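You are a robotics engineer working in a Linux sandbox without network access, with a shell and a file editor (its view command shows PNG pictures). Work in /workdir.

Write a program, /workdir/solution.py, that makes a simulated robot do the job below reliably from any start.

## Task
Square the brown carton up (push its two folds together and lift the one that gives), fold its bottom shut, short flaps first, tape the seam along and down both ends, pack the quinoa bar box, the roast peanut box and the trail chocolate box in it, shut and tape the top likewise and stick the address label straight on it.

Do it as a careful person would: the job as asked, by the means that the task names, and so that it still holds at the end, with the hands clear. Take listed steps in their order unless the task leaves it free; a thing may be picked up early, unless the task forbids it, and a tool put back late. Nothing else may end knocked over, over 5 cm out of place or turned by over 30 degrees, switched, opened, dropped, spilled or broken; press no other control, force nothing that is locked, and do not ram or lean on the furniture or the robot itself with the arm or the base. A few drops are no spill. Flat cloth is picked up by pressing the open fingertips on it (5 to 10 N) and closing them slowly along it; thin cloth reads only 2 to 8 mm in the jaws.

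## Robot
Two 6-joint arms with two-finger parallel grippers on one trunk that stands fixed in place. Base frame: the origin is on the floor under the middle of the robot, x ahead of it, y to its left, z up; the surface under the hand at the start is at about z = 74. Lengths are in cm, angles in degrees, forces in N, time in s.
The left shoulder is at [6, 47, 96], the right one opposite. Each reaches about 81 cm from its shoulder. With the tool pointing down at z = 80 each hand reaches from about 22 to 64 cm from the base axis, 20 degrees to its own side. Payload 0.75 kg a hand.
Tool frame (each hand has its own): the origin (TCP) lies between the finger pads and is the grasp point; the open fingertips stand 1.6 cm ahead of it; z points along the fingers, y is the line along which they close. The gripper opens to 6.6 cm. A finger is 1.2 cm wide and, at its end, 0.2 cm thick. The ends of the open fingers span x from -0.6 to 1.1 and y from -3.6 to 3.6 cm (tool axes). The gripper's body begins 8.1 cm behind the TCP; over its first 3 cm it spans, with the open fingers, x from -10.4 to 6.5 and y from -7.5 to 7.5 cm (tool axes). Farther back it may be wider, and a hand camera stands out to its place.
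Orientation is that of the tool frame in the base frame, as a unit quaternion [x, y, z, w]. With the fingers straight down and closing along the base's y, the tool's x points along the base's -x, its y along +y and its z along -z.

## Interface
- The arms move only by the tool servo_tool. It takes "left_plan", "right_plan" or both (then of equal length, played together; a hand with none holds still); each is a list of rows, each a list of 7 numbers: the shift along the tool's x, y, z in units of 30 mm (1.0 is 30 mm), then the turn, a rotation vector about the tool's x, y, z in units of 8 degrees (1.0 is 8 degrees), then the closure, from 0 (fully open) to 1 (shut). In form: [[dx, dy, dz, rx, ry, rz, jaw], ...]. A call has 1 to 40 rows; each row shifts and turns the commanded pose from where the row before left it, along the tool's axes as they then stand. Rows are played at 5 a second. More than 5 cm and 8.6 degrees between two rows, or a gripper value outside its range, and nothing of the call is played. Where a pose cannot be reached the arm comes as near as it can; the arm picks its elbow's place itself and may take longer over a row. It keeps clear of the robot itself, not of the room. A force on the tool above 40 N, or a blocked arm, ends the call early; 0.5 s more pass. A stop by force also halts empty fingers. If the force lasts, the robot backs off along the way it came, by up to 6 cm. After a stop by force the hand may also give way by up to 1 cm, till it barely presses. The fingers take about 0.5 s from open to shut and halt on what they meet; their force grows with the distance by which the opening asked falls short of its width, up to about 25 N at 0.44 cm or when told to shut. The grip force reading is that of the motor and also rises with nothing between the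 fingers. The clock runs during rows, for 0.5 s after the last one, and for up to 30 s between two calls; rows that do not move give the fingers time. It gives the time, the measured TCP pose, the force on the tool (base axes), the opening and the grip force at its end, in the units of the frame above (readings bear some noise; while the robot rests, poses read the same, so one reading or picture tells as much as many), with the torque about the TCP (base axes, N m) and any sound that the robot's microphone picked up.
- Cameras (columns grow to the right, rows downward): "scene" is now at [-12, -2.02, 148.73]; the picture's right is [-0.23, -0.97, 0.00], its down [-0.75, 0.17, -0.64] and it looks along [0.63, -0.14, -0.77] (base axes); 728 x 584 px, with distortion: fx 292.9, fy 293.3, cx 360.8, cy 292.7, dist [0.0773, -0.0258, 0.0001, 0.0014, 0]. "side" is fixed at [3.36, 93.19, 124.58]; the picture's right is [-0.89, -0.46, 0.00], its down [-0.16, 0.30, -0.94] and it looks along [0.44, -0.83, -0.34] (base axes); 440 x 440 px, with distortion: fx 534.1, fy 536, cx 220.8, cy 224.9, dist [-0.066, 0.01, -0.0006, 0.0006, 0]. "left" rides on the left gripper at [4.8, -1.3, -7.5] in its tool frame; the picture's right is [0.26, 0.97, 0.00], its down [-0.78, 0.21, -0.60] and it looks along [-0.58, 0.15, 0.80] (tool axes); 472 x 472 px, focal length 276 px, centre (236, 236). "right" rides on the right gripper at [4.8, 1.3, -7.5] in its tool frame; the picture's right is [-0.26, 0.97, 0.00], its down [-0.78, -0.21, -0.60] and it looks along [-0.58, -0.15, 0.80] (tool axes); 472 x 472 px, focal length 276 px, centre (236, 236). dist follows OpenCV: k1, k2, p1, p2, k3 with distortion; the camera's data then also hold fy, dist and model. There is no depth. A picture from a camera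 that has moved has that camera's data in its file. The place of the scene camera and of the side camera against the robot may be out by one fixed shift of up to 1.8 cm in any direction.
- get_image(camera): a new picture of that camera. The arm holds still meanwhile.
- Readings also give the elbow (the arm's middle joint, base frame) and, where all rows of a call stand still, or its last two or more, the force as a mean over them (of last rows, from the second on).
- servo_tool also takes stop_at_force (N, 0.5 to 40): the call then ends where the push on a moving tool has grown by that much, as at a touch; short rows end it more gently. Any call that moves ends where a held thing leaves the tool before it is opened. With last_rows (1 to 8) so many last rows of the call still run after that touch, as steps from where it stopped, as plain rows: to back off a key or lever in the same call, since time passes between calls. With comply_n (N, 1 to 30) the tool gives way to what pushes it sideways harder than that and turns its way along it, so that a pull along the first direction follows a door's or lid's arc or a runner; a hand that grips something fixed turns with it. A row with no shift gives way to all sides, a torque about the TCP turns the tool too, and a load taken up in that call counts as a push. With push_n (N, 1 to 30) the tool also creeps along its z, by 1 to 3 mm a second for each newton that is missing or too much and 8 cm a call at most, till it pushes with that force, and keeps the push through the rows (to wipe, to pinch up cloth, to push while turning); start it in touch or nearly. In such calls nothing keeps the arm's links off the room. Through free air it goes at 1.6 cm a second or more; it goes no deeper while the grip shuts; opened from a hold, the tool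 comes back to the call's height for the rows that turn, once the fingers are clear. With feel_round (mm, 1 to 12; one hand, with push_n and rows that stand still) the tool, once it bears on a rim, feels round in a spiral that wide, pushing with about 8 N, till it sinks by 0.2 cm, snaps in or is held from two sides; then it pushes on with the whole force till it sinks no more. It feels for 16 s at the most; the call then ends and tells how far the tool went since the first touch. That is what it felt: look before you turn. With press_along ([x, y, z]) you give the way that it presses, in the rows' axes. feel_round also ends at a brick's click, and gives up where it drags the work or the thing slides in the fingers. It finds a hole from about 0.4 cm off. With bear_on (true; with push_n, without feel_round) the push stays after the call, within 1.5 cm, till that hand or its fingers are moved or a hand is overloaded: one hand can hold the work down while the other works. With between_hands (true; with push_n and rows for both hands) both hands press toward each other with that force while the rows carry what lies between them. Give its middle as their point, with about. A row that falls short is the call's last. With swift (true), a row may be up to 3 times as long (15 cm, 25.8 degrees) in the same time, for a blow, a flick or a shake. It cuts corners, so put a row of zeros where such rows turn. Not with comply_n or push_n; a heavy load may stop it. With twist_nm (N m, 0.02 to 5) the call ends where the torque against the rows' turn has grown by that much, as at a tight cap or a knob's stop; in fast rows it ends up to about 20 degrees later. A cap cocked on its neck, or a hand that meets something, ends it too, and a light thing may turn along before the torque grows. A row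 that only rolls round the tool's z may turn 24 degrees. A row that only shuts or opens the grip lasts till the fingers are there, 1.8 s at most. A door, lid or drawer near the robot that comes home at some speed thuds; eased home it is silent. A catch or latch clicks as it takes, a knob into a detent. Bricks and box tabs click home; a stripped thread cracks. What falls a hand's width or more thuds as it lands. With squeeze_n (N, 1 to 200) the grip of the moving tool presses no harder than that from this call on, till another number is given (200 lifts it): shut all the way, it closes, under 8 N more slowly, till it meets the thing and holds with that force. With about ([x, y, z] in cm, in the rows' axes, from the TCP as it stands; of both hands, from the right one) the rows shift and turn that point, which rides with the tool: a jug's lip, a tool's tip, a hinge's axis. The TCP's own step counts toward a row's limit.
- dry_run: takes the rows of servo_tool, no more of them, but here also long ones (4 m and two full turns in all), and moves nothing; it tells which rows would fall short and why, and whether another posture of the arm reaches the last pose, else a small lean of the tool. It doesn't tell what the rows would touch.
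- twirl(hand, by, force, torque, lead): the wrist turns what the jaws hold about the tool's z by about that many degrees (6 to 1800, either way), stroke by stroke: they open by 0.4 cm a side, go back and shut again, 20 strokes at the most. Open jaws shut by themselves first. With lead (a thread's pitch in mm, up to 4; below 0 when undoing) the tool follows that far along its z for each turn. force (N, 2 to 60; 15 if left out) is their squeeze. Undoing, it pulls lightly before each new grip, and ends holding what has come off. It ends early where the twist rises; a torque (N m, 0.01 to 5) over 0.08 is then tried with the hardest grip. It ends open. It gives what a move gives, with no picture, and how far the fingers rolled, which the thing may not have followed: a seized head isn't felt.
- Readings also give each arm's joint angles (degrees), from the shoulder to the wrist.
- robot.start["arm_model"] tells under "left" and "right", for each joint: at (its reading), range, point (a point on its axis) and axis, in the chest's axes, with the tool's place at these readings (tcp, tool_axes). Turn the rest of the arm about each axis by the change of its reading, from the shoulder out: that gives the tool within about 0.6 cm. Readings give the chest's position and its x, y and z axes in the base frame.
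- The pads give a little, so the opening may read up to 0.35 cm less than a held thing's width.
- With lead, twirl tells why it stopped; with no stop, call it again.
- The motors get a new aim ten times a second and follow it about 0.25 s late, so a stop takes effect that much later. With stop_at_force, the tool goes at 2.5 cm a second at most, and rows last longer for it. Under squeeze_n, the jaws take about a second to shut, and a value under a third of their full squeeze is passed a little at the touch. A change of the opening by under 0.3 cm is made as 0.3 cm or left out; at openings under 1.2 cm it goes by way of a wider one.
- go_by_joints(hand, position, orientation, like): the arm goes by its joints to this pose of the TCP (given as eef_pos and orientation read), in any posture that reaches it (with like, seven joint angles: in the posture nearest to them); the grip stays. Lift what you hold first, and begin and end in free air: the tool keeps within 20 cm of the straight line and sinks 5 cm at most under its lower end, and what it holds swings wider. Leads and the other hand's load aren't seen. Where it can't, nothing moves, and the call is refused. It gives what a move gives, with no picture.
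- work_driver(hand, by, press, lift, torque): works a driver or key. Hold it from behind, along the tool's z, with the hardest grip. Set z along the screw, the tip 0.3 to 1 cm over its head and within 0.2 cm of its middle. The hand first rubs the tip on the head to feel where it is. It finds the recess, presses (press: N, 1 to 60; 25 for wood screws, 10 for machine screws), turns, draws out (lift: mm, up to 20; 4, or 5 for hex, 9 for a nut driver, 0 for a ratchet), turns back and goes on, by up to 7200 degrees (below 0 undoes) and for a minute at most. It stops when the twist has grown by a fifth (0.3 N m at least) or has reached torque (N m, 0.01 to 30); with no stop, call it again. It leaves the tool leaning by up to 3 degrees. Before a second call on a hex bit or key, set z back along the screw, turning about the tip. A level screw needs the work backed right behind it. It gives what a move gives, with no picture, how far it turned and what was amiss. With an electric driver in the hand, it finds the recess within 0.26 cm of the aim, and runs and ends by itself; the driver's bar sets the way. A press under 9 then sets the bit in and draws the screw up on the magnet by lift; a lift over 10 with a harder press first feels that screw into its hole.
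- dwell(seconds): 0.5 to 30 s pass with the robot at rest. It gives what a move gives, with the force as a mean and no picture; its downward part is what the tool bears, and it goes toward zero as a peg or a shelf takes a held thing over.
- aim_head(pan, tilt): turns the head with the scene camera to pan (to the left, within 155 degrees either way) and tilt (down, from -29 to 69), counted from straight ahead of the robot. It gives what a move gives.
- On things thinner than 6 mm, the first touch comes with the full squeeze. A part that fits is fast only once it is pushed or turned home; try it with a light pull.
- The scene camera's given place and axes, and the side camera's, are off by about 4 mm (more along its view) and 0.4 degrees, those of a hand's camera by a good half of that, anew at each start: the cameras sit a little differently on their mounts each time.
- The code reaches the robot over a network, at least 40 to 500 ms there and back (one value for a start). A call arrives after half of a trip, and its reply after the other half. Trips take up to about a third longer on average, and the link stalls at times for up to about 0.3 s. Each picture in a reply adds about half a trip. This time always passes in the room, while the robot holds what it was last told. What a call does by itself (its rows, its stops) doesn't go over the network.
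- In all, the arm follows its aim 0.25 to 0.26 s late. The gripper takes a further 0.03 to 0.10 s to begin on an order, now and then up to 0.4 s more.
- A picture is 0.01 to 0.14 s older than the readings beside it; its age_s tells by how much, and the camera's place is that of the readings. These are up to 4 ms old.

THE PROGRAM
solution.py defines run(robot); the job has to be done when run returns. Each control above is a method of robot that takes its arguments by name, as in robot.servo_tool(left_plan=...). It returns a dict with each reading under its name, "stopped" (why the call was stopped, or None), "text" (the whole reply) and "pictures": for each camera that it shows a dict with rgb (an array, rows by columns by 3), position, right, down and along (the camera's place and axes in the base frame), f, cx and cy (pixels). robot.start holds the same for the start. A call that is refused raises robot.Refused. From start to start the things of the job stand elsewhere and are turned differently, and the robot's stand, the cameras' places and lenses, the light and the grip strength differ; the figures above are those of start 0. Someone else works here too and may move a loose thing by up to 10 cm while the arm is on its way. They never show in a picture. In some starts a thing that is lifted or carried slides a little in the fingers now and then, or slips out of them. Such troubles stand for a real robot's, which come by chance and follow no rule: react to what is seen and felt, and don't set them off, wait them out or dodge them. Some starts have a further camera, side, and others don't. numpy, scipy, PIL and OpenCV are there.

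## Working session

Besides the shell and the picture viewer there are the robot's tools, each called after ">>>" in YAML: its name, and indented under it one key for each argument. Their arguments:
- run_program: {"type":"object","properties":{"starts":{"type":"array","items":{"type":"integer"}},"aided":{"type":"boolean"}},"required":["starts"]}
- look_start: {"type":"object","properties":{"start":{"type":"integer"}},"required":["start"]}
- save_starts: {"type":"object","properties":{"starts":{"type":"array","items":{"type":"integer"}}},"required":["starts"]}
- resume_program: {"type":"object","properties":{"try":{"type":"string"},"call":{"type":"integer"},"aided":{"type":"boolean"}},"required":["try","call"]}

Start 0 reads:
time_s: 0.0
left_eef_pos: [39.92, 59.23, 94.09]
left_orientation: [-0.001, 1.0, -0.004, -0.014]
left_force: [0.9, 0.8, 0.8]
left_torque: [0.01, -0.02, -0.04]
left_opening: 6.59
left_finger_force: 0.1
left_joint angles: [-19.8, 5.5, 0.0, 106.5, -0.1, 69.7, -19.7]
left_elbow: [14.3, 50.0, 125.3]
right_eef_pos: [36.37, -32.67, 105.6]
right_orientation: [-0.002, 1.0, -0.003, -0.006]
right_force: [0.0, -0.4, 0.3]
right_torque: [-0.03, 0.06, 0.01]
right_opening: 6.59
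right_finger_force: 0.1
right_joint angles: [25.2, -4.0, 0.0, 95.4, 0.0, 89.4, 25.0]
right_elbow: [9.51, -45.4, 126.3]
chest position: [0.01, -0.0, 96.0]
chest axes: [[1.0, 0.0, 0.0], [0.0, 1.0, 0.0], [0.0, 0.0, 1.0]]
head pan, tilt: [-13.0, 50.1]
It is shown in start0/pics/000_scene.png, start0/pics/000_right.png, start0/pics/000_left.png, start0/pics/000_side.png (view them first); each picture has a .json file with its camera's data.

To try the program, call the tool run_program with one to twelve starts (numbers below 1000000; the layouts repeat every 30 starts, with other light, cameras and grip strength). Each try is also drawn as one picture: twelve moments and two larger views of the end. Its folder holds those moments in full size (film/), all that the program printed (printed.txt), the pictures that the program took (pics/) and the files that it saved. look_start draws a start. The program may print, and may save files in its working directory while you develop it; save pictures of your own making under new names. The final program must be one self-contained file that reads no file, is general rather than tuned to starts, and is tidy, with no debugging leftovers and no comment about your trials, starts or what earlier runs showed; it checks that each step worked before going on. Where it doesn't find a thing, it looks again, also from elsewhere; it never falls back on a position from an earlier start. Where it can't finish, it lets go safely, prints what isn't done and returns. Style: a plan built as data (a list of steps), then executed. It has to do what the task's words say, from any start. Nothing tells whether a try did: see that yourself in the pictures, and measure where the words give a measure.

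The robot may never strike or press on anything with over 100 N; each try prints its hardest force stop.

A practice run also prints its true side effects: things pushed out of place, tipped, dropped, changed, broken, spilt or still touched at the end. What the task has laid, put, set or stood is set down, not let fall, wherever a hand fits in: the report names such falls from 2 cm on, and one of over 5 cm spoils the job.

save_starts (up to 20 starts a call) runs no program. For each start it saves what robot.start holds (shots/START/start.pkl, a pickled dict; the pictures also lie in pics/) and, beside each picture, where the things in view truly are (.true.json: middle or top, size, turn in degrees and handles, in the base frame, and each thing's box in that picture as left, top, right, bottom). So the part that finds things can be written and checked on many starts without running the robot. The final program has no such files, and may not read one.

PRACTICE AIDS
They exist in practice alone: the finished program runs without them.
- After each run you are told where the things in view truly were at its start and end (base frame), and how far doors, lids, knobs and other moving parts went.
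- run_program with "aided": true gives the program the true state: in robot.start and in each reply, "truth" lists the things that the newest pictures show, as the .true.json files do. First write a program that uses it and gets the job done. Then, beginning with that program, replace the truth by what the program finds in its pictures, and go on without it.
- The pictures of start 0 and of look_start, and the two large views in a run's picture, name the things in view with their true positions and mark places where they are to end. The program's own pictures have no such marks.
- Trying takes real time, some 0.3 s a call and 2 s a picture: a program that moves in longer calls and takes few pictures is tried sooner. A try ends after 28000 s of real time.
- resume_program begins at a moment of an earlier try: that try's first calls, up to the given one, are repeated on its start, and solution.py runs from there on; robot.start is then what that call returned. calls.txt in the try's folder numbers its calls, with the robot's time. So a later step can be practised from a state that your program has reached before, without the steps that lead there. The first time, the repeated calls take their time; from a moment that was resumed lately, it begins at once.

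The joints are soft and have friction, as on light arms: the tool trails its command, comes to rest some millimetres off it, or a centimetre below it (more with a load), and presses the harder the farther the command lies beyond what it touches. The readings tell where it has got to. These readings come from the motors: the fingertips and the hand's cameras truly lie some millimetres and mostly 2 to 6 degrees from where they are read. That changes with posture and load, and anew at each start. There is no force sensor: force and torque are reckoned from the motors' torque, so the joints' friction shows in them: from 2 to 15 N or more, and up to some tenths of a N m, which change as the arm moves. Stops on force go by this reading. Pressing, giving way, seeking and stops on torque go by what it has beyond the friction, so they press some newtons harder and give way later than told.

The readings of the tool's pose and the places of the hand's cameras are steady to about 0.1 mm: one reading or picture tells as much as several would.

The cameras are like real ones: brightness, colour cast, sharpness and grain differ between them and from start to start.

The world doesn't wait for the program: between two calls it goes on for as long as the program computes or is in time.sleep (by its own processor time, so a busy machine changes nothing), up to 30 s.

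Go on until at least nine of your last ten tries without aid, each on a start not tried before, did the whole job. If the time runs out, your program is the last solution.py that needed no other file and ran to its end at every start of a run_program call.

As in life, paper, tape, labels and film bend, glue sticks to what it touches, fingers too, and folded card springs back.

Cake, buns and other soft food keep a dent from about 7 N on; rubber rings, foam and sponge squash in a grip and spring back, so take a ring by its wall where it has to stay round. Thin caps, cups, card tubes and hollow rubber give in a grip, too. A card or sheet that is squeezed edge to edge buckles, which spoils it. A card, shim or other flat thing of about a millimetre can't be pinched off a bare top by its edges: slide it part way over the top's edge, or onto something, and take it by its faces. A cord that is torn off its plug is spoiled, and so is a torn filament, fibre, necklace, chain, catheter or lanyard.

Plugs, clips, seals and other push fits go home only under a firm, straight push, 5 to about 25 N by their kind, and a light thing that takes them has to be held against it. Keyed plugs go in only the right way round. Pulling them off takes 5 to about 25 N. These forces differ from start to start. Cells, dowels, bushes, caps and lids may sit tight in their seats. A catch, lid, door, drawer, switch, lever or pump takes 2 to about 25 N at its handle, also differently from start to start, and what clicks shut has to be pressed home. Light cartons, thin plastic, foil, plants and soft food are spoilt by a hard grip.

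```bash
cd /workdir; ls -laR . | head -50; cat start0/pics/*.json; nproc; free -g; python3 -c "import cv2, numpy, scipy; print(cv2.__version__, numpy.__version__, scipy.__version__)"
```

```text
.:
total 16
drwxr-xr-x  4 agent agent 4096 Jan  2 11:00 .
drwxr-xr-x 22 root  root  4096 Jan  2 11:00 ..
drwxr-xr-x  2 agent agent 4096 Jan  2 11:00 pics
drwxr-xr-x  3 agent agent 4096 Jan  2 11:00 start0

./pics:
total 8
drwxr-xr-x 2 agent agent 4096 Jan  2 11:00 .
drwxr-xr-x 4 agent agent 4096 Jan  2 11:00 ..

./start0:
total 12
drwxr-xr-x 3 agent agent 4096 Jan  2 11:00 .
drwxr-xr-x 4 agent agent 4096 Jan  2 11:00 ..
drwxr-xr-x 2 agent agent 4096 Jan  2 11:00 pics

./start0/pics:
total 1644
drwxr-xr-x 2 agent agent   4096 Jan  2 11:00 .
drwxr-xr-x 3 agent agent   4096 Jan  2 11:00 ..
-rw-r--r-- 1 agent agent    195 Jan  1  1970 000_left.json
-rw-r--r-- 1 agent agent 349224 Jan  1  1970 000_left.png
-rw-r--r-- 1 agent agent    198 Jan  1  1970 000_right.json
-rw-r--r-- 1 agent agent 320423 Jan  1  1970 000_right.png
-rw-r--r-- 1 agent agent    273 Jan  1  1970 000_scene.json
-rw-r--r-- 1 agent agent 652336 Jan  1  1970 000_scene.png
-rw-r--r-- 1 agent agent    272 Jan  1  1970 000_side.json
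-rw-r--r-- 1 agent agent 324044 Jan  1  1970 000_side.png
{"position": [35.32, 58.08, 101.73], "right": [-0.2592, 0.9658, -0.002], "down": [0.7914, 0.2135, 0.5727], "along": [0.5536, 0.1468, -0.8197], "f": 275.6, "cx": 236.0, "cy": 236.0, "age_s": 0.05}{"position": [31.67, -31.33, 113.12], "right": [0.2518, 0.9677, -0.0096], "down": [0.7842, -0.1982, 0.5879], "along": [0.567, -0.1555, -0.8088], "f": 275.6, "cx": 236.0, "cy": 236.0, "age_s": 0.038}{"position": [-12.0, -2.02, 148.73], "right": [-0.2253, -0.9743, 0.0], "down": [-0.747, 0.1727, -0.642], "along": [0.6255, -0.1446, -0.7667], "f": 292.9, "cx": 360.8, "cy": 292.7, "fy": 293.3, "dist": [0.0773, -0.0258, 0.0001, 0.0014, 0], "model": "radial", "age_s": 0.052}{"position": [3.36, 93.19, 124.58], "right": [-0.8864, -0.4629, 0.0], "down": [-0.1567, 0.3001, -0.9409], "along": [0.4356, -0.8341, -0.3386], "f": 534.1, "cx": 220.8, "cy": 224.9, "fy": 536.0, "dist": [-0.066, 0.01, -0.0006, 0.0006, 0], "model": "radial", "age_s": 0.028}2
               total        used        free      shared  buff/cache   available
Mem:               3           0           3           0           0           3
Swap:              0           0           0
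4.12.0 2.3.5 1.16.1
```

View /workdir/start0/pics/000_scene.png

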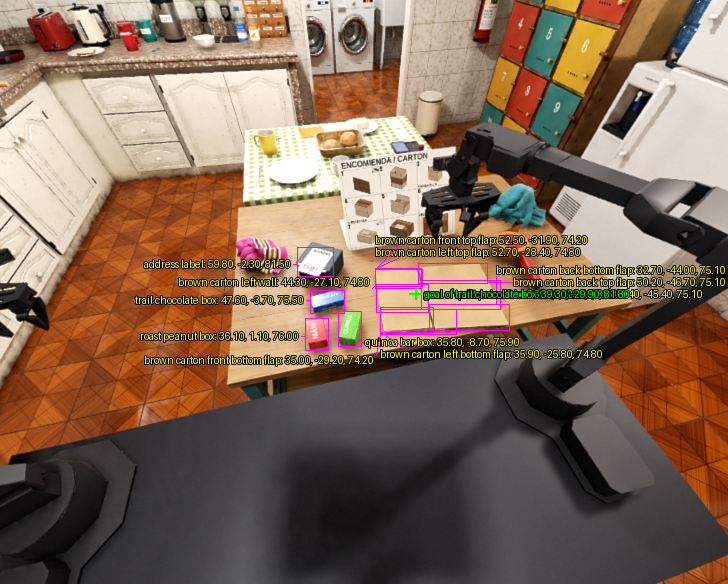

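View /workdir/start0/pics/000_right.png

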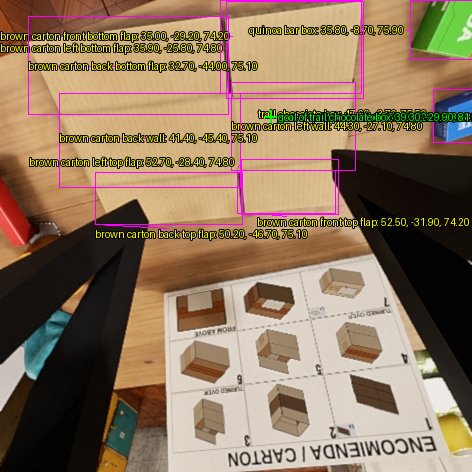

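View /workdir/start0/pics/000_left.png

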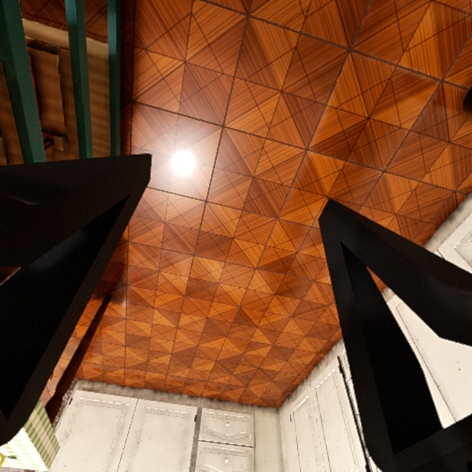

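View /workdir/start0/pics/000_side.png

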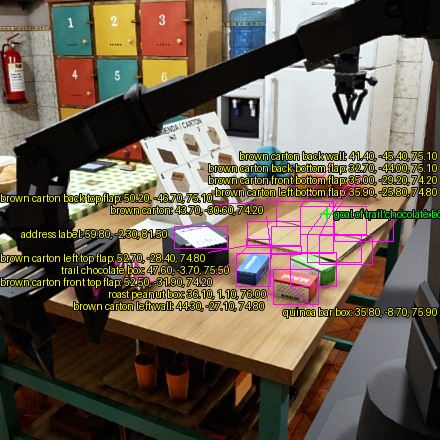

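>>> save_starts:
  starts: [0,1,2,3,4,5,6,7,8,9,10,11]

```text
shots/0: start.pkl, pics/000_scene.true.json, pics/000_right.true.json, pics/000_left.true.json, pics/000_side.true.json
shots/1: start.pkl, pics/000_scene.true.json, pics/000_right.true.json, pics/000_left.true.json, pics/000_side.true.json
shots/2: start.pkl, pics/000_scene.true.json, pics/000_right.true.json, pics/000_left.true.json, pics/000_side.true.json
shots/3: start.pkl, pics/000_scene.true.json, pics/000_right.true.json, pics/000_left.true.json, pics/000_side.true.json
shots/4: start.pkl, pics/000_scene.true.json, pics/000_right.true.json, pics/000_left.true.json, pics/000_side.true.json
shots/5: start.pkl, pics/000_scene.true.json, pics/000_right.true.json, pics/000_left.true.json, pics/000_side.true.json
shots/6: start.pkl, pics/000_scene.true.json, pics/000_right.true.json, pics/000_left.true.json, pics/000_side.true.json
shots/7: start.pkl, pics/000_scene.true.json, pics/000_right.true.json, pics/000_left.true.json, pics/000_side.true.json
shots/8: start.pkl, pics/000_scene.true.json, pics/000_right.true.json, pics/000_left.true.json, pics/000_side.true.json
shots/9: start.pkl, pics/000_scene.true.json, pics/000_right.true.json, pics/000_left.true.json, pics/000_side.true.json
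shots/10: start.pkl, pics/000_scene.true.json, pics/000_right.true.json, pics/000_left.true.json, pics/000_side.true.json
shots/11: start.pkl, pics/000_scene.true.json, pics/000_right.true.json, pics/000_left.true.json, pics/000_side.true.json
```

```bash
cd /workdir; ls shots/0 shots/0/pics; cat shots/0/pics/000_scene.true.json; echo; python3 -c "
import pickle
d=pickle.load(open('shots/0/start.pkl','rb'))
for k,v in d.items():
    if k=='pictures':
        for c,p in v.items(): print(c,{kk:(vv if kk!='rgb' else vv.shape) for kk,vv in p.items()})
    else: print(k,':',v)
"
```

```text
shots/0:
pics
start.pkl

shots/0/pics:
000_left.json
000_left.png
000_left.true.json
000_right.json
000_right.png
000_right.true.json
000_scene.json
000_scene.png
000_scene.true.json
000_side.json
000_side.png
000_side.true.json
{"time_s": 0.0, "things": [{"name": "brown carton", "centre": [43.7, -30.6, 74.2], "size": [22.0, 10.1, 0.4], "yaw": -99.0, "tilt": 0, "foot_top_z": [74.0, 74.3]}, {"name": "quinoa bar box", "centre": [35.8, -8.7, 75.9], "size": [9.0, 4.8, 3.8], "yaw": -24.0, "tilt": 0, "foot_top_z": [74.0, 77.8], "box": [338, 311, 361, 346]}, {"name": "brown carton inside", "top": [39.3, -29.9, 81.8], "size": [20.8, 13.8], "yaw": -99.0}, {"name": "roast peanut box", "centre": [36.1, 1.1, 76.0], "size": [7.5, 5.2, 4.0], "yaw": 1.0, "tilt": 0, "foot_top_z": [74.0, 78.0], "box": [305, 318, 328, 350]}, {"name": "trail chocolate box", "centre": [47.6, -3.7, 75.5], "size": [10.0, 4.5, 3.0], "yaw": -84.0, "tilt": 0, "foot_top_z": [74.0, 77.0], "box": [310, 290, 344, 313]}, {"name": "address label", "centre": [59.8, -2.3, 81.5], "size": [7.6, 11.4, 0.0], "yaw": -124.0, "tilt": 0, "foot_top_z": [81.4, 81.6], "box": [297, 247, 333, 276]}, {"name": "brown carton left bottom flap", "centre":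 [35.9, -25.8, 74.8], "handles": [[32.6, -27.7, 74.9]], "moves": "turns", "axis": [-0.15, -0.99, 0.03], "pivot": [39.7, -26.4, 74.8], "now": 0.0, "shut_open": [90.0, 0.0], "box": [380, 307, 433, 332]}, {"name": "brown carton front bottom flap", "centre": [35.0, -29.2, 74.2], "handles": [[32.6, -25.2, 74.2]], "moves": "turns", "axis": [0.15, 0.99, 0.0], "pivot": [38.7, -29.8, 74.2], "now": 0.0, "shut_open": [90.0, 0.0], "box": [380, 309, 456, 334]}, {"name": "brown carton left wall", "centre": [44.3, -27.1, 74.8], "moves": "turns", "axis": [-0.99, 0.15, 0.0], "pivot": [43.1, -34.5, 74.9], "now": 2.0, "shut_open": [90.0, 0.0], "box": [376, 284, 428, 312]}, {"name": "brown carton back bottom flap", "centre": [32.7, -44.0, 75.1], "handles": [[29.2, -47.1, 75.1]], "moves": "turns", "axis": [-0.15, -0.99, 0.0], "pivot": [36.4, -44.6, 75.1], "now": 0.0, "shut_open": [90.0, 0.0], "box": [429, 304, 509, 330]}, {"name": "brown carton back wall", "centre": [41.4, -45.4, 75.1], "moves": "turns", "axis": [-0.99, 0.15, 0.0], "pivot": [39.7, -56.2, 74.9], "now": 178.0, "shut_open": [90.0, 0.0], "box": [421, 280, 500, 309]}, {"name": "brown carton left top flap", "centre": [52.7, -28.4, 74.8], "handles": [[55.6, -28.9, 74.8]], "moves": "turns", "axis": [0.15, 0.99, -0.03], "pivot": [48.9, -27.8, 74.8], "now": 0.0, "shut_open": [90.0, 0.0], "box": [375, 268, 421, 288]}, {"name": "brown carton front top flap", "centre": [52.5, -31.9, 74.2], "handles": [[55.5, -32.4, 74.2]], "moves": "turns", "axis": [-0.15, -0.99, 0.0], "pivot": [48.7, -31.3, 74.2], "now": 0.0, "shut_open": [90.0, 0.0], "box": [375, 269, 422, 286]}, {"name": "brown carton back top flap", "centre": [50.2, -46.7, 75.1], "handles": [[53.2, -47.2, 75.1]], "moves": "turns", "axis": [0.15, 0.99, 0.0], "pivot": [46.4, -46.2, 75.1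], "now": 0.0, "shut_open": [90.0, 0.0], "box": [418, 263, 487, 283]}]}
stopped : None
text : time_s: 0.0
left_eef_pos: [39.92, 59.23, 94.09]
left_orientation: [-0.001, 1.0, -0.004, -0.014]
left_force: [0.9, 0.8, 0.8]
left_torque: [0.01, -0.02, -0.04]
left_opening: 6.59
left_finger_force: 0.1
left_joint angles: [-19.8, 5.5, 0.0, 106.5, -0.1, 69.7, -19.7]
left_elbow: [14.3, 50.0, 125.3]
right_eef_pos: [36.37, -32.67, 105.6]
right_orientation: [-0.002, 1.0, -0.003, -0.006]
right_force: [0.0, -0.4, 0.3]
right_torque: [-0.03, 0.06, 0.01]
right_opening: 6.59
right_finger_force: 0.1
right_joint angles: [25.2, -4.0, 0.0, 95.4, 0.0, 89.4, 25.0]
right_elbow: [9.51, -45.4, 126.3]
chest position: [0.01, -0.0, 96.0]
chest axes: [[1.0, 0.0, 0.0], [0.0, 1.0, 0.0], [0.0, 0.0, 1.0]]
head pan, tilt: [-13.0, 50.1]
time_s : 0.0
left_eef_pos : [39.92, 59.23, 94.09]
left_orientation : [-0.001, 1.0, -0.004, -0.014]
left_force : [0.9, 0.8, 0.8]
left_torque : [0.01, -0.02, -0.04]
left_opening : 6.59
left_finger_force : 0.1
left_joint angles : [-19.8, 5.5, 0.0, 106.5, -0.1, 69.7, -19.7]
left_elbow : [14.3, 50.0, 125.3]
right_eef_pos : [36.37, -32.67, 105.6]
right_orientation : [-0.002, 1.0, -0.003, -0.006]
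right_force : [0.0, -0.4, 0.3]
right_torque : [-0.03, 0.06, 0.01]
right_opening : 6.59
right_finger_force : 0.1
right_joint angles : [25.2, -4.0, 0.0, 95.4, 0.0, 89.4, 25.0]
right_elbow : [9.51, -45.4, 126.3]
chest position : [0.01, -0.0, 96.0]
chest axes : [[1.0, 0.0, 0.0], [0.0, 1.0, 0.0], [0.0, 0.0, 1.0]]
head pan, tilt : [-13.0, 50.1]
scene {'position': array([-12.  ,  -2.02, 148.73]), 'right': array([-0.2253, -0.9743,  0.    ]), 'down': array([-0.747 ,  0.1727, -0.642 ]), 'along': array([ 0.6255, -0.1446, -0.7667]), 'f': 292.9, 'cx': 360.8, 'cy': 292.7, 'fy': 293.3, 'dist': array([ 0.0773, -0.0258,  0.0001,  0.0014,  0.    ]), 'model': 'radial', 'age_s': 0.052, 'rgb': (584, 728, 3)}
right {'position': array([ 31.67, -31.33, 113.12]), 'right': array([ 0.2518,  0.9677, -0.0096]), 'down': array([ 0.7842, -0.1982,  0.5879]), 'along': array([ 0.567 , -0.1555, -0.8088]), 'f': 275.6, 'cx': 236.0, 'cy': 236.0, 'age_s': 0.038, 'rgb': (472, 472, 3)}
left {'position': array([ 35.32,  58.08, 101.73]), 'right': array([-0.2592,  0.9658, -0.002 ]), 'down': array([0.7914, 0.2135, 0.5727]), 'along': array([ 0.5536,  0.1468, -0.8197]), 'f': 275.6, 'cx': 236.0, 'cy': 236.0, 'age_s': 0.05, 'rgb': (472, 472, 3)}
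side {'position': array([  3.36,  93.19, 124.58]), 'right': array([-0.8864, -0.4629,  0.    ]), 'down': array([-0.1567,  0.3001, -0.9409]), 'along': array([ 0.4356, -0.8341, -0.3386]), 'f': 534.1, 'cx': 220.8, 'cy': 224.9, 'fy': 536.0, 'dist': array([-0.066 ,  0.01  , -0.0006,  0.0006,  0.    ]), 'model': 'radial', 'age_s': 0.028, 'rgb': (440, 440, 3)}
arm_model : {'left': {'at': [-19.79, 5.49, 0.01, 106.48, -0.06, 69.73, -19.71], 'range': [[-175.0, 175.0], [-104.0, 70.0], [0.0, 0.0], [2.0, 178.0], [-175.0, 175.0], [-105.0, 126.0], [-175.0, 175.0]], 'point': [[6.0, 47.0, -4.8], [6.0, 47.0, 0.0], [6.0, 47.0, 0.0], [14.28, 49.98, 29.29], [31.73, 56.26, 21.81], [40.46, 59.4, 18.07], [40.16, 59.3, 7.6]], 'axis': [[0.0, 0.0, -1.0], [-0.3386, 0.9409, 0.0], [0.0, 0.0, 0.0], [-0.3386, 0.9409, 0.0], [-0.8726, -0.314, 0.3741], [-0.3382, 0.9411, 0.0009], [0.0283, 0.0092, 0.9996]], 'slides': [False, False, False, False, False, False, False], 'tcp': [39.9, 59.22, -1.9], 'tool_axes': [[-0.9996, -0.0017, 0.0275], [-0.002, 1.0, -0.0092], [-0.0275, -0.0092, -0.9996]]}, 'right': {'at': [25.23, -3.97, 0.0, 95.44, 0.01, 89.37, 25.02], 'range': [[-175.0, 175.0], [-104.0, 70.0], [0.0, 0.0], [2.0, 178.0], [-175.0, 175.0], [-105.0, 126.0], [-175.0, 175.0]], 'point': [[6.0, -47.0, -4.81], [6.0, -47.0, 0.0], [6.0, -47.0, 0.0], [9.5, -45.35, 30.34], [27.58, -36.83, 29.83], [36.63, -32.57, 29.57], [36.49, -32.64, 19.1]], 'axis': [[0.0, 0.0, 1.0], [-0.4262, 0.9046, 0.0], [0.0, 0.0, 0.0], [-0.4262, 0.9046, 0.0], [0.9043, 0.4261, -0.0257], [-0.4262, 0.9046, 0.0002], [-0.0133, -0.006, -0.9999]], 'slides': [False, False, False, False, False, False, False], 'tcp': [36.37, -32.69, 9.6], 'tool_axes': [[-0.9999, -0.0027, 0.0126], [-0.0028, 1.0, -0.006], [-0.0126, -0.006, -0.9999]]}}
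```

View /workdir/shots/0/pics/000_scene.png

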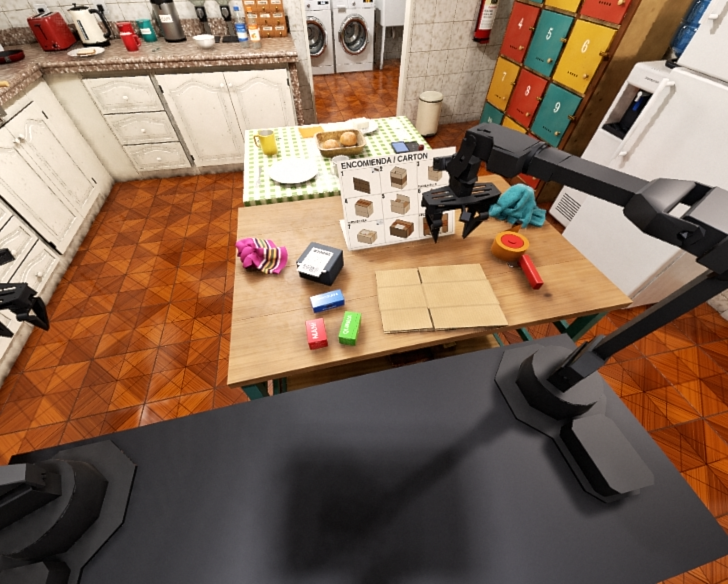

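```bash
cd /workdir; mkdir -p tmp; cat > tmp/m.py <<'E'
import cv2, numpy as np, sys, json, pickle
ims=[]
for s in range(12):
    im=cv2.imread(f'shots/{s}/pics/000_scene.png')
    print(s, im.shape)
    im=im[100:440,130:660]
    cv2.putText(im,str(s),(5,25),0,0.9,(0,255,255),2)
    ims.append(im)
for k in range(2):
    g=np.vstack([np.hstack(ims[6*k+2*i:6*k+2*i+2]) for i in range(3)])
    cv2.imwrite(f'tmp/m{k}.png',cv2.resize(g,None,fx=1.5,fy=1.5,interpolation=cv2.INTER_CUBIC))
for s in range(12):
    d=pickle.load(open(f'shots/{s}/start.pkl','rb'))
    print(s,d['chest position'],d['head pan, tilt'],d['left_eef_pos'],d['right_eef_pos'],list(d['pictures']), d['arm_model']['left']['point'][1],d['pictures']['scene']['position'])
    for t in json.load(open(f'shots/{s}/pics/000_scene.true.json'))['things']:
        if 'moves' not in t: print('    ',t['name'],t.get('centre',t.get('top')),t['size'],t['yaw'])
E
python3 tmp/m.py
```

```text
0 (584, 728, 3)
1 (584, 728, 3)
2 (584, 728, 3)
3 (584, 728, 3)
4 (584, 728, 3)
5 (584, 728, 3)
6 (584, 728, 3)
7 (584, 728, 3)
8 (584, 728, 3)
9 (584, 728, 3)
10 (584, 728, 3)
11 (584, 728, 3)
0 [0.01, -0.0, 96.0] [-13.0, 50.1] [39.92, 59.23, 94.09] [36.37, -32.67, 105.6] ['scene', 'right', 'left', 'side'] [6.0, 47.0, 0.0] [-12.    -2.02 148.73]
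     brown carton [43.7, -30.6, 74.2] [22.0, 10.1, 0.4] -99.0
     quinoa bar box [35.8, -8.7, 75.9] [9.0, 4.8, 3.8] -24.0
     brown carton inside [39.3, -29.9, 81.8] [20.8, 13.8] -99.0
     roast peanut box [36.1, 1.1, 76.0] [7.5, 5.2, 4.0] 1.0
     trail chocolate box [47.6, -3.7, 75.5] [10.0, 4.5, 3.0] -84.0
     address label [59.8, -2.3, 81.5] [7.6, 11.4, 0.0] -124.0
1 [0.0, -0.01, 96.01] [-6.3, 44.6] [28.79, 1.7, 105.48] [45.35, -38.82, 97.47] ['scene', 'right', 'left', 'side'] [6.0, 47.0, 0.0] [-11.22  -1.04 149.61]
     brown carton [50.9, -31.5, 74.2] [22.0, 10.1, 0.4] -96.0
     quinoa bar box [40.4, -8.8, 75.9] [9.0, 4.8, 3.8] -3.0
     brown carton inside [46.5, -31.1, 81.8] [20.8, 13.8] -96.0
     roast peanut box [41.1, 1.8, 76.0] [7.5, 5.2, 4.0] 18.0
     trail chocolate box [50.7, -6.0, 75.5] [10.0, 4.5, 3.0] -93.0
     address label [60.7, -4.8, 81.5] [7.6, 11.4, 0.0] -82.0
     red tape gun [58.7, -69.9, 76.9] [30.7, 12.5, 5.8] 14.0
2 [-0.01, 0.02, 95.99] [-7.1, 44.2] [35.01, 3.69, 100.47] [42.34, -27.94, 99.29] ['scene', 'right', 'left', 'side'] [6.0, 47.0, 0.0] [-11.2   -1.19 149.67]
     brown carton [52.3, -24.0, 74.2] [22.0, 10.1, 0.4] -74.0
     quinoa bar box [42.3, 0.3, 75.9] [9.0, 4.8, 3.8] 27.0
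     brown carton inside [48.0, -25.2, 81.8] [20.8, 13.8] -74.0
     roast peanut box [42.6, 10.7, 76.0] [7.5, 5.2, 4.0] -6.0
     trail chocolate box [53.1, 4.8, 75.5] [10.0, 4.5, 3.0] -102.0
     address label [63.0, 5.8, 81.5] [7.6, 11.4, 0.0] -72.0
3 [0.01, -0.0, 96.01] [-13.9, 58.3] [27.51, 8.88, 107.87] [48.06, -32.43, 97.78] ['scene', 'right', 'left', 'side'] [6.0, 47.0, 0.0] [-13.06  -1.89 147.52]
     brown carton [51.4, -16.3, 74.2] [22.0, 10.1, 0.4] -88.0
     quinoa bar box [41.2, 2.2, 75.9] [9.0, 4.8, 3.8] -38.0
     brown carton inside [46.9, -16.4, 81.8] [20.8, 13.8] -88.0
     roast peanut box [41.7, 12.8, 76.0] [7.5, 5.2, 4.0] -13.0
     trail chocolate box [53.0, 5.4, 75.5] [10.0, 4.5, 3.0] -83.0
     address label [62.7, 4.5, 81.5] [7.6, 11.4, 0.0] -84.0
     red tape gun [51.3, -49.6, 76.9] [30.7, 12.5, 5.8] 15.0
4 [0.0, -0.01, 96.0] [6.5, 57.4] [33.72, 10.33, 98.68] [37.23, -18.73, 98.0] ['scene', 'right', 'left', 'side'] [6.0, 47.0, 0.0] [-12.76   0.91 147.65]
     brown carton [46.1, -16.0, 74.2] [22.0, 10.1, 0.4] -96.0
     quinoa bar box [41.3, 0.7, 75.9] [9.0, 4.8, 3.8] 9.0
     brown carton inside [41.7, -15.6, 81.8] [20.8, 13.8] -96.0
     roast peanut box [42.8, 10.5, 76.0] [7.5, 5.2, 4.0] 8.0
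     trail chocolate box [53.1, 8.0, 75.5] [10.0, 4.5, 3.0] -100.0
     address label [62.7, 5.5, 81.5] [7.6, 11.4, 0.0] -95.0
5 [-0.01, -0.0, 96.01] [-26.7, 61.3] [39.24, 60.97, 94.39] [39.43, -43.58, 104.81] ['scene', 'right', 'left', 'side'] [6.0, 47.0, 0.0] [-14.06  -3.34 147.12]
     brown carton [47.0, -28.6, 74.2] [22.0, 10.1, 0.4] -92.0
     quinoa bar box [37.6, -9.6, 75.9] [9.0, 4.8, 3.8] 20.0
     brown carton inside [42.5, -28.5, 81.8] [20.8, 13.8] -92.0
     roast peanut box [38.0, 3.4, 76.0] [7.5, 5.2, 4.0] 20.0
     trail chocolate box [46.8, -5.0, 75.5] [10.0, 4.5, 3.0] -90.0
     address label [56.0, -6.2, 81.5] [7.6, 11.4, 0.0] -85.0
     red tape gun [56.2, -69.1, 76.9] [30.7, 12.5, 5.8] -6.0
6 [-0.0, -0.0, 96.0] [-10.9, 58.4] [28.6, 3.52, 105.32] [30.51, -32.69, 106.96] ['scene', 'right', 'left', 'side'] [6.0, 47.0, 0.0] [-12.98  -1.48 147.51]
     quinoa bar box [37.7, -6.4, 75.9] [9.0, 4.8, 3.8] 12.0
     brown carton inside [38.8, -23.6, 81.8] [20.8, 13.8] -100.0
     roast peanut box [38.4, 2.3, 76.0] [7.5, 5.2, 4.0] 4.0
     trail chocolate box [48.2, -4.1, 75.5] [10.0, 4.5, 3.0] -84.0
     address label [59.4, -0.7, 81.5] [7.6, 11.4, 0.0] -120.0
     label feeder [61.7, -2.0, 77.7] [12.0, 11.8, 7.5] -120.0
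7 [0.02, -0.0, 96.0] [-16.3, 51.0] [32.63, 13.49, 101.46] [31.9, -14.97, 105.58] ['scene', 'right', 'left', 'side'] [6.0, 47.0, 0.0] [-12.23  -2.47 148.58]
     brown carton [48.3, -17.0, 74.2] [22.0, 10.1, 0.4] -77.0
     quinoa bar box [39.9, 2.4, 75.9] [9.0, 4.8, 3.8] -1.0
     brown carton inside [43.9, -18.0, 81.8] [20.8, 13.8] -77.0
     roast peanut box [40.9, 11.2, 76.0] [7.5, 5.2, 4.0] 28.0
     trail chocolate box [53.7, 6.4, 75.5] [10.0, 4.5, 3.0] -91.0
     address label [65.1, 8.6, 81.5] [7.6, 11.4, 0.0] -127.0
     label feeder [67.2, 7.0, 77.7] [12.0, 11.8, 7.5] -127.0
8 [-0.01, -0.0, 95.99] [0.8, 40.7] [28.49, 4.58, 105.46] [35.51, -21.97, 100.77] ['scene', 'right', 'left', 'side'] [6.0, 47.0, 0.0] [-1.0800e+01  1.5000e-01  1.5026e+02]
     quinoa bar box [40.5, 3.8, 75.9] [9.0, 4.8, 3.8] 8.0
     brown carton inside [43.8, -19.0, 81.8] [20.8, 13.8] -83.0
     roast peanut box [42.3, 12.0, 76.0] [7.5, 5.2, 4.0] 3.0
     trail chocolate box [52.7, 7.4, 75.5] [10.0, 4.5, 3.0] -66.0
     address label [64.2, 8.9, 81.5] [7.6, 11.4, 0.0] -109.0
9 [-0.01, 0.02, 95.99] [-24.5, 59.6] [39.31, 60.74, 93.76] [32.45, -36.85, 102.89] ['scene', 'right', 'left', 'side'] [6.0, 47.0, 0.0] [-13.7   -3.18 147.34]
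     quinoa bar box [36.3, -7.0, 75.9] [9.0, 4.8, 3.8] 14.0
     brown carton inside [41.1, -25.8, 81.8] [20.8, 13.8] -104.0
     roast peanut box [37.3, 1.4, 76.0] [7.5, 5.2, 4.0] 9.0
     trail chocolate box [45.9, -5.5, 75.5] [10.0, 4.5, 3.0] -86.0
     address label [56.2, -3.9, 81.5] [7.6, 11.4, 0.0] -106.0
     red tape gun [49.2, -62.9, 76.9] [30.7, 12.5, 5.8] 3.0
10 [-0.01, -0.01, 95.99] [-7.0, 51.5] [26.69, 11.16, 106.83] [36.33, -20.51, 103.54] ['scene', 'right', 'left', 'side'] [6.0, 47.0, 0.0] [-12.    -1.06 148.51]
     brown carton [53.3, -17.0, 74.2] [22.0, 10.1, 0.4] -101.0
     quinoa bar box [40.7, 2.6, 75.9] [9.0, 4.8, 3.8] -1.0
     brown carton inside [49.0, -16.2, 81.8] [20.8, 13.8] -101.0
     roast peanut box [41.8, 12.8, 76.0] [7.5, 5.2, 4.0] -19.0
     trail chocolate box [52.5, 4.0, 75.5] [10.0, 4.5, 3.0] -67.0
     address label [63.2, 4.7, 81.5] [7.6, 11.4, 0.0] -74.0
11 [-0.0, 0.0, 96.02] [-10.7, 50.5] [27.36, 9.35, 106.85] [46.1, -36.93, 99.59] ['scene', 'right', 'left', 'side'] [6.0, 47.0, 0.0] [-11.98  -1.65 148.66]
     quinoa bar box [41.9, 0.1, 75.9] [9.0, 4.8, 3.8] -12.0
     brown carton inside [44.9, -20.2, 81.8] [20.8, 13.8] -77.0
     roast peanut box [41.8, 12.0, 76.0] [7.5, 5.2, 4.0] 17.0
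     trail chocolate box [52.9, 5.3, 75.5] [10.0, 4.5, 3.0] -85.0
     address label [61.7, 5.7, 81.5] [7.6, 11.4, 0.0] -101.0
     red tape gun [55.4, -56.6, 76.9] [30.7, 12.5, 5.8] 6.0
```

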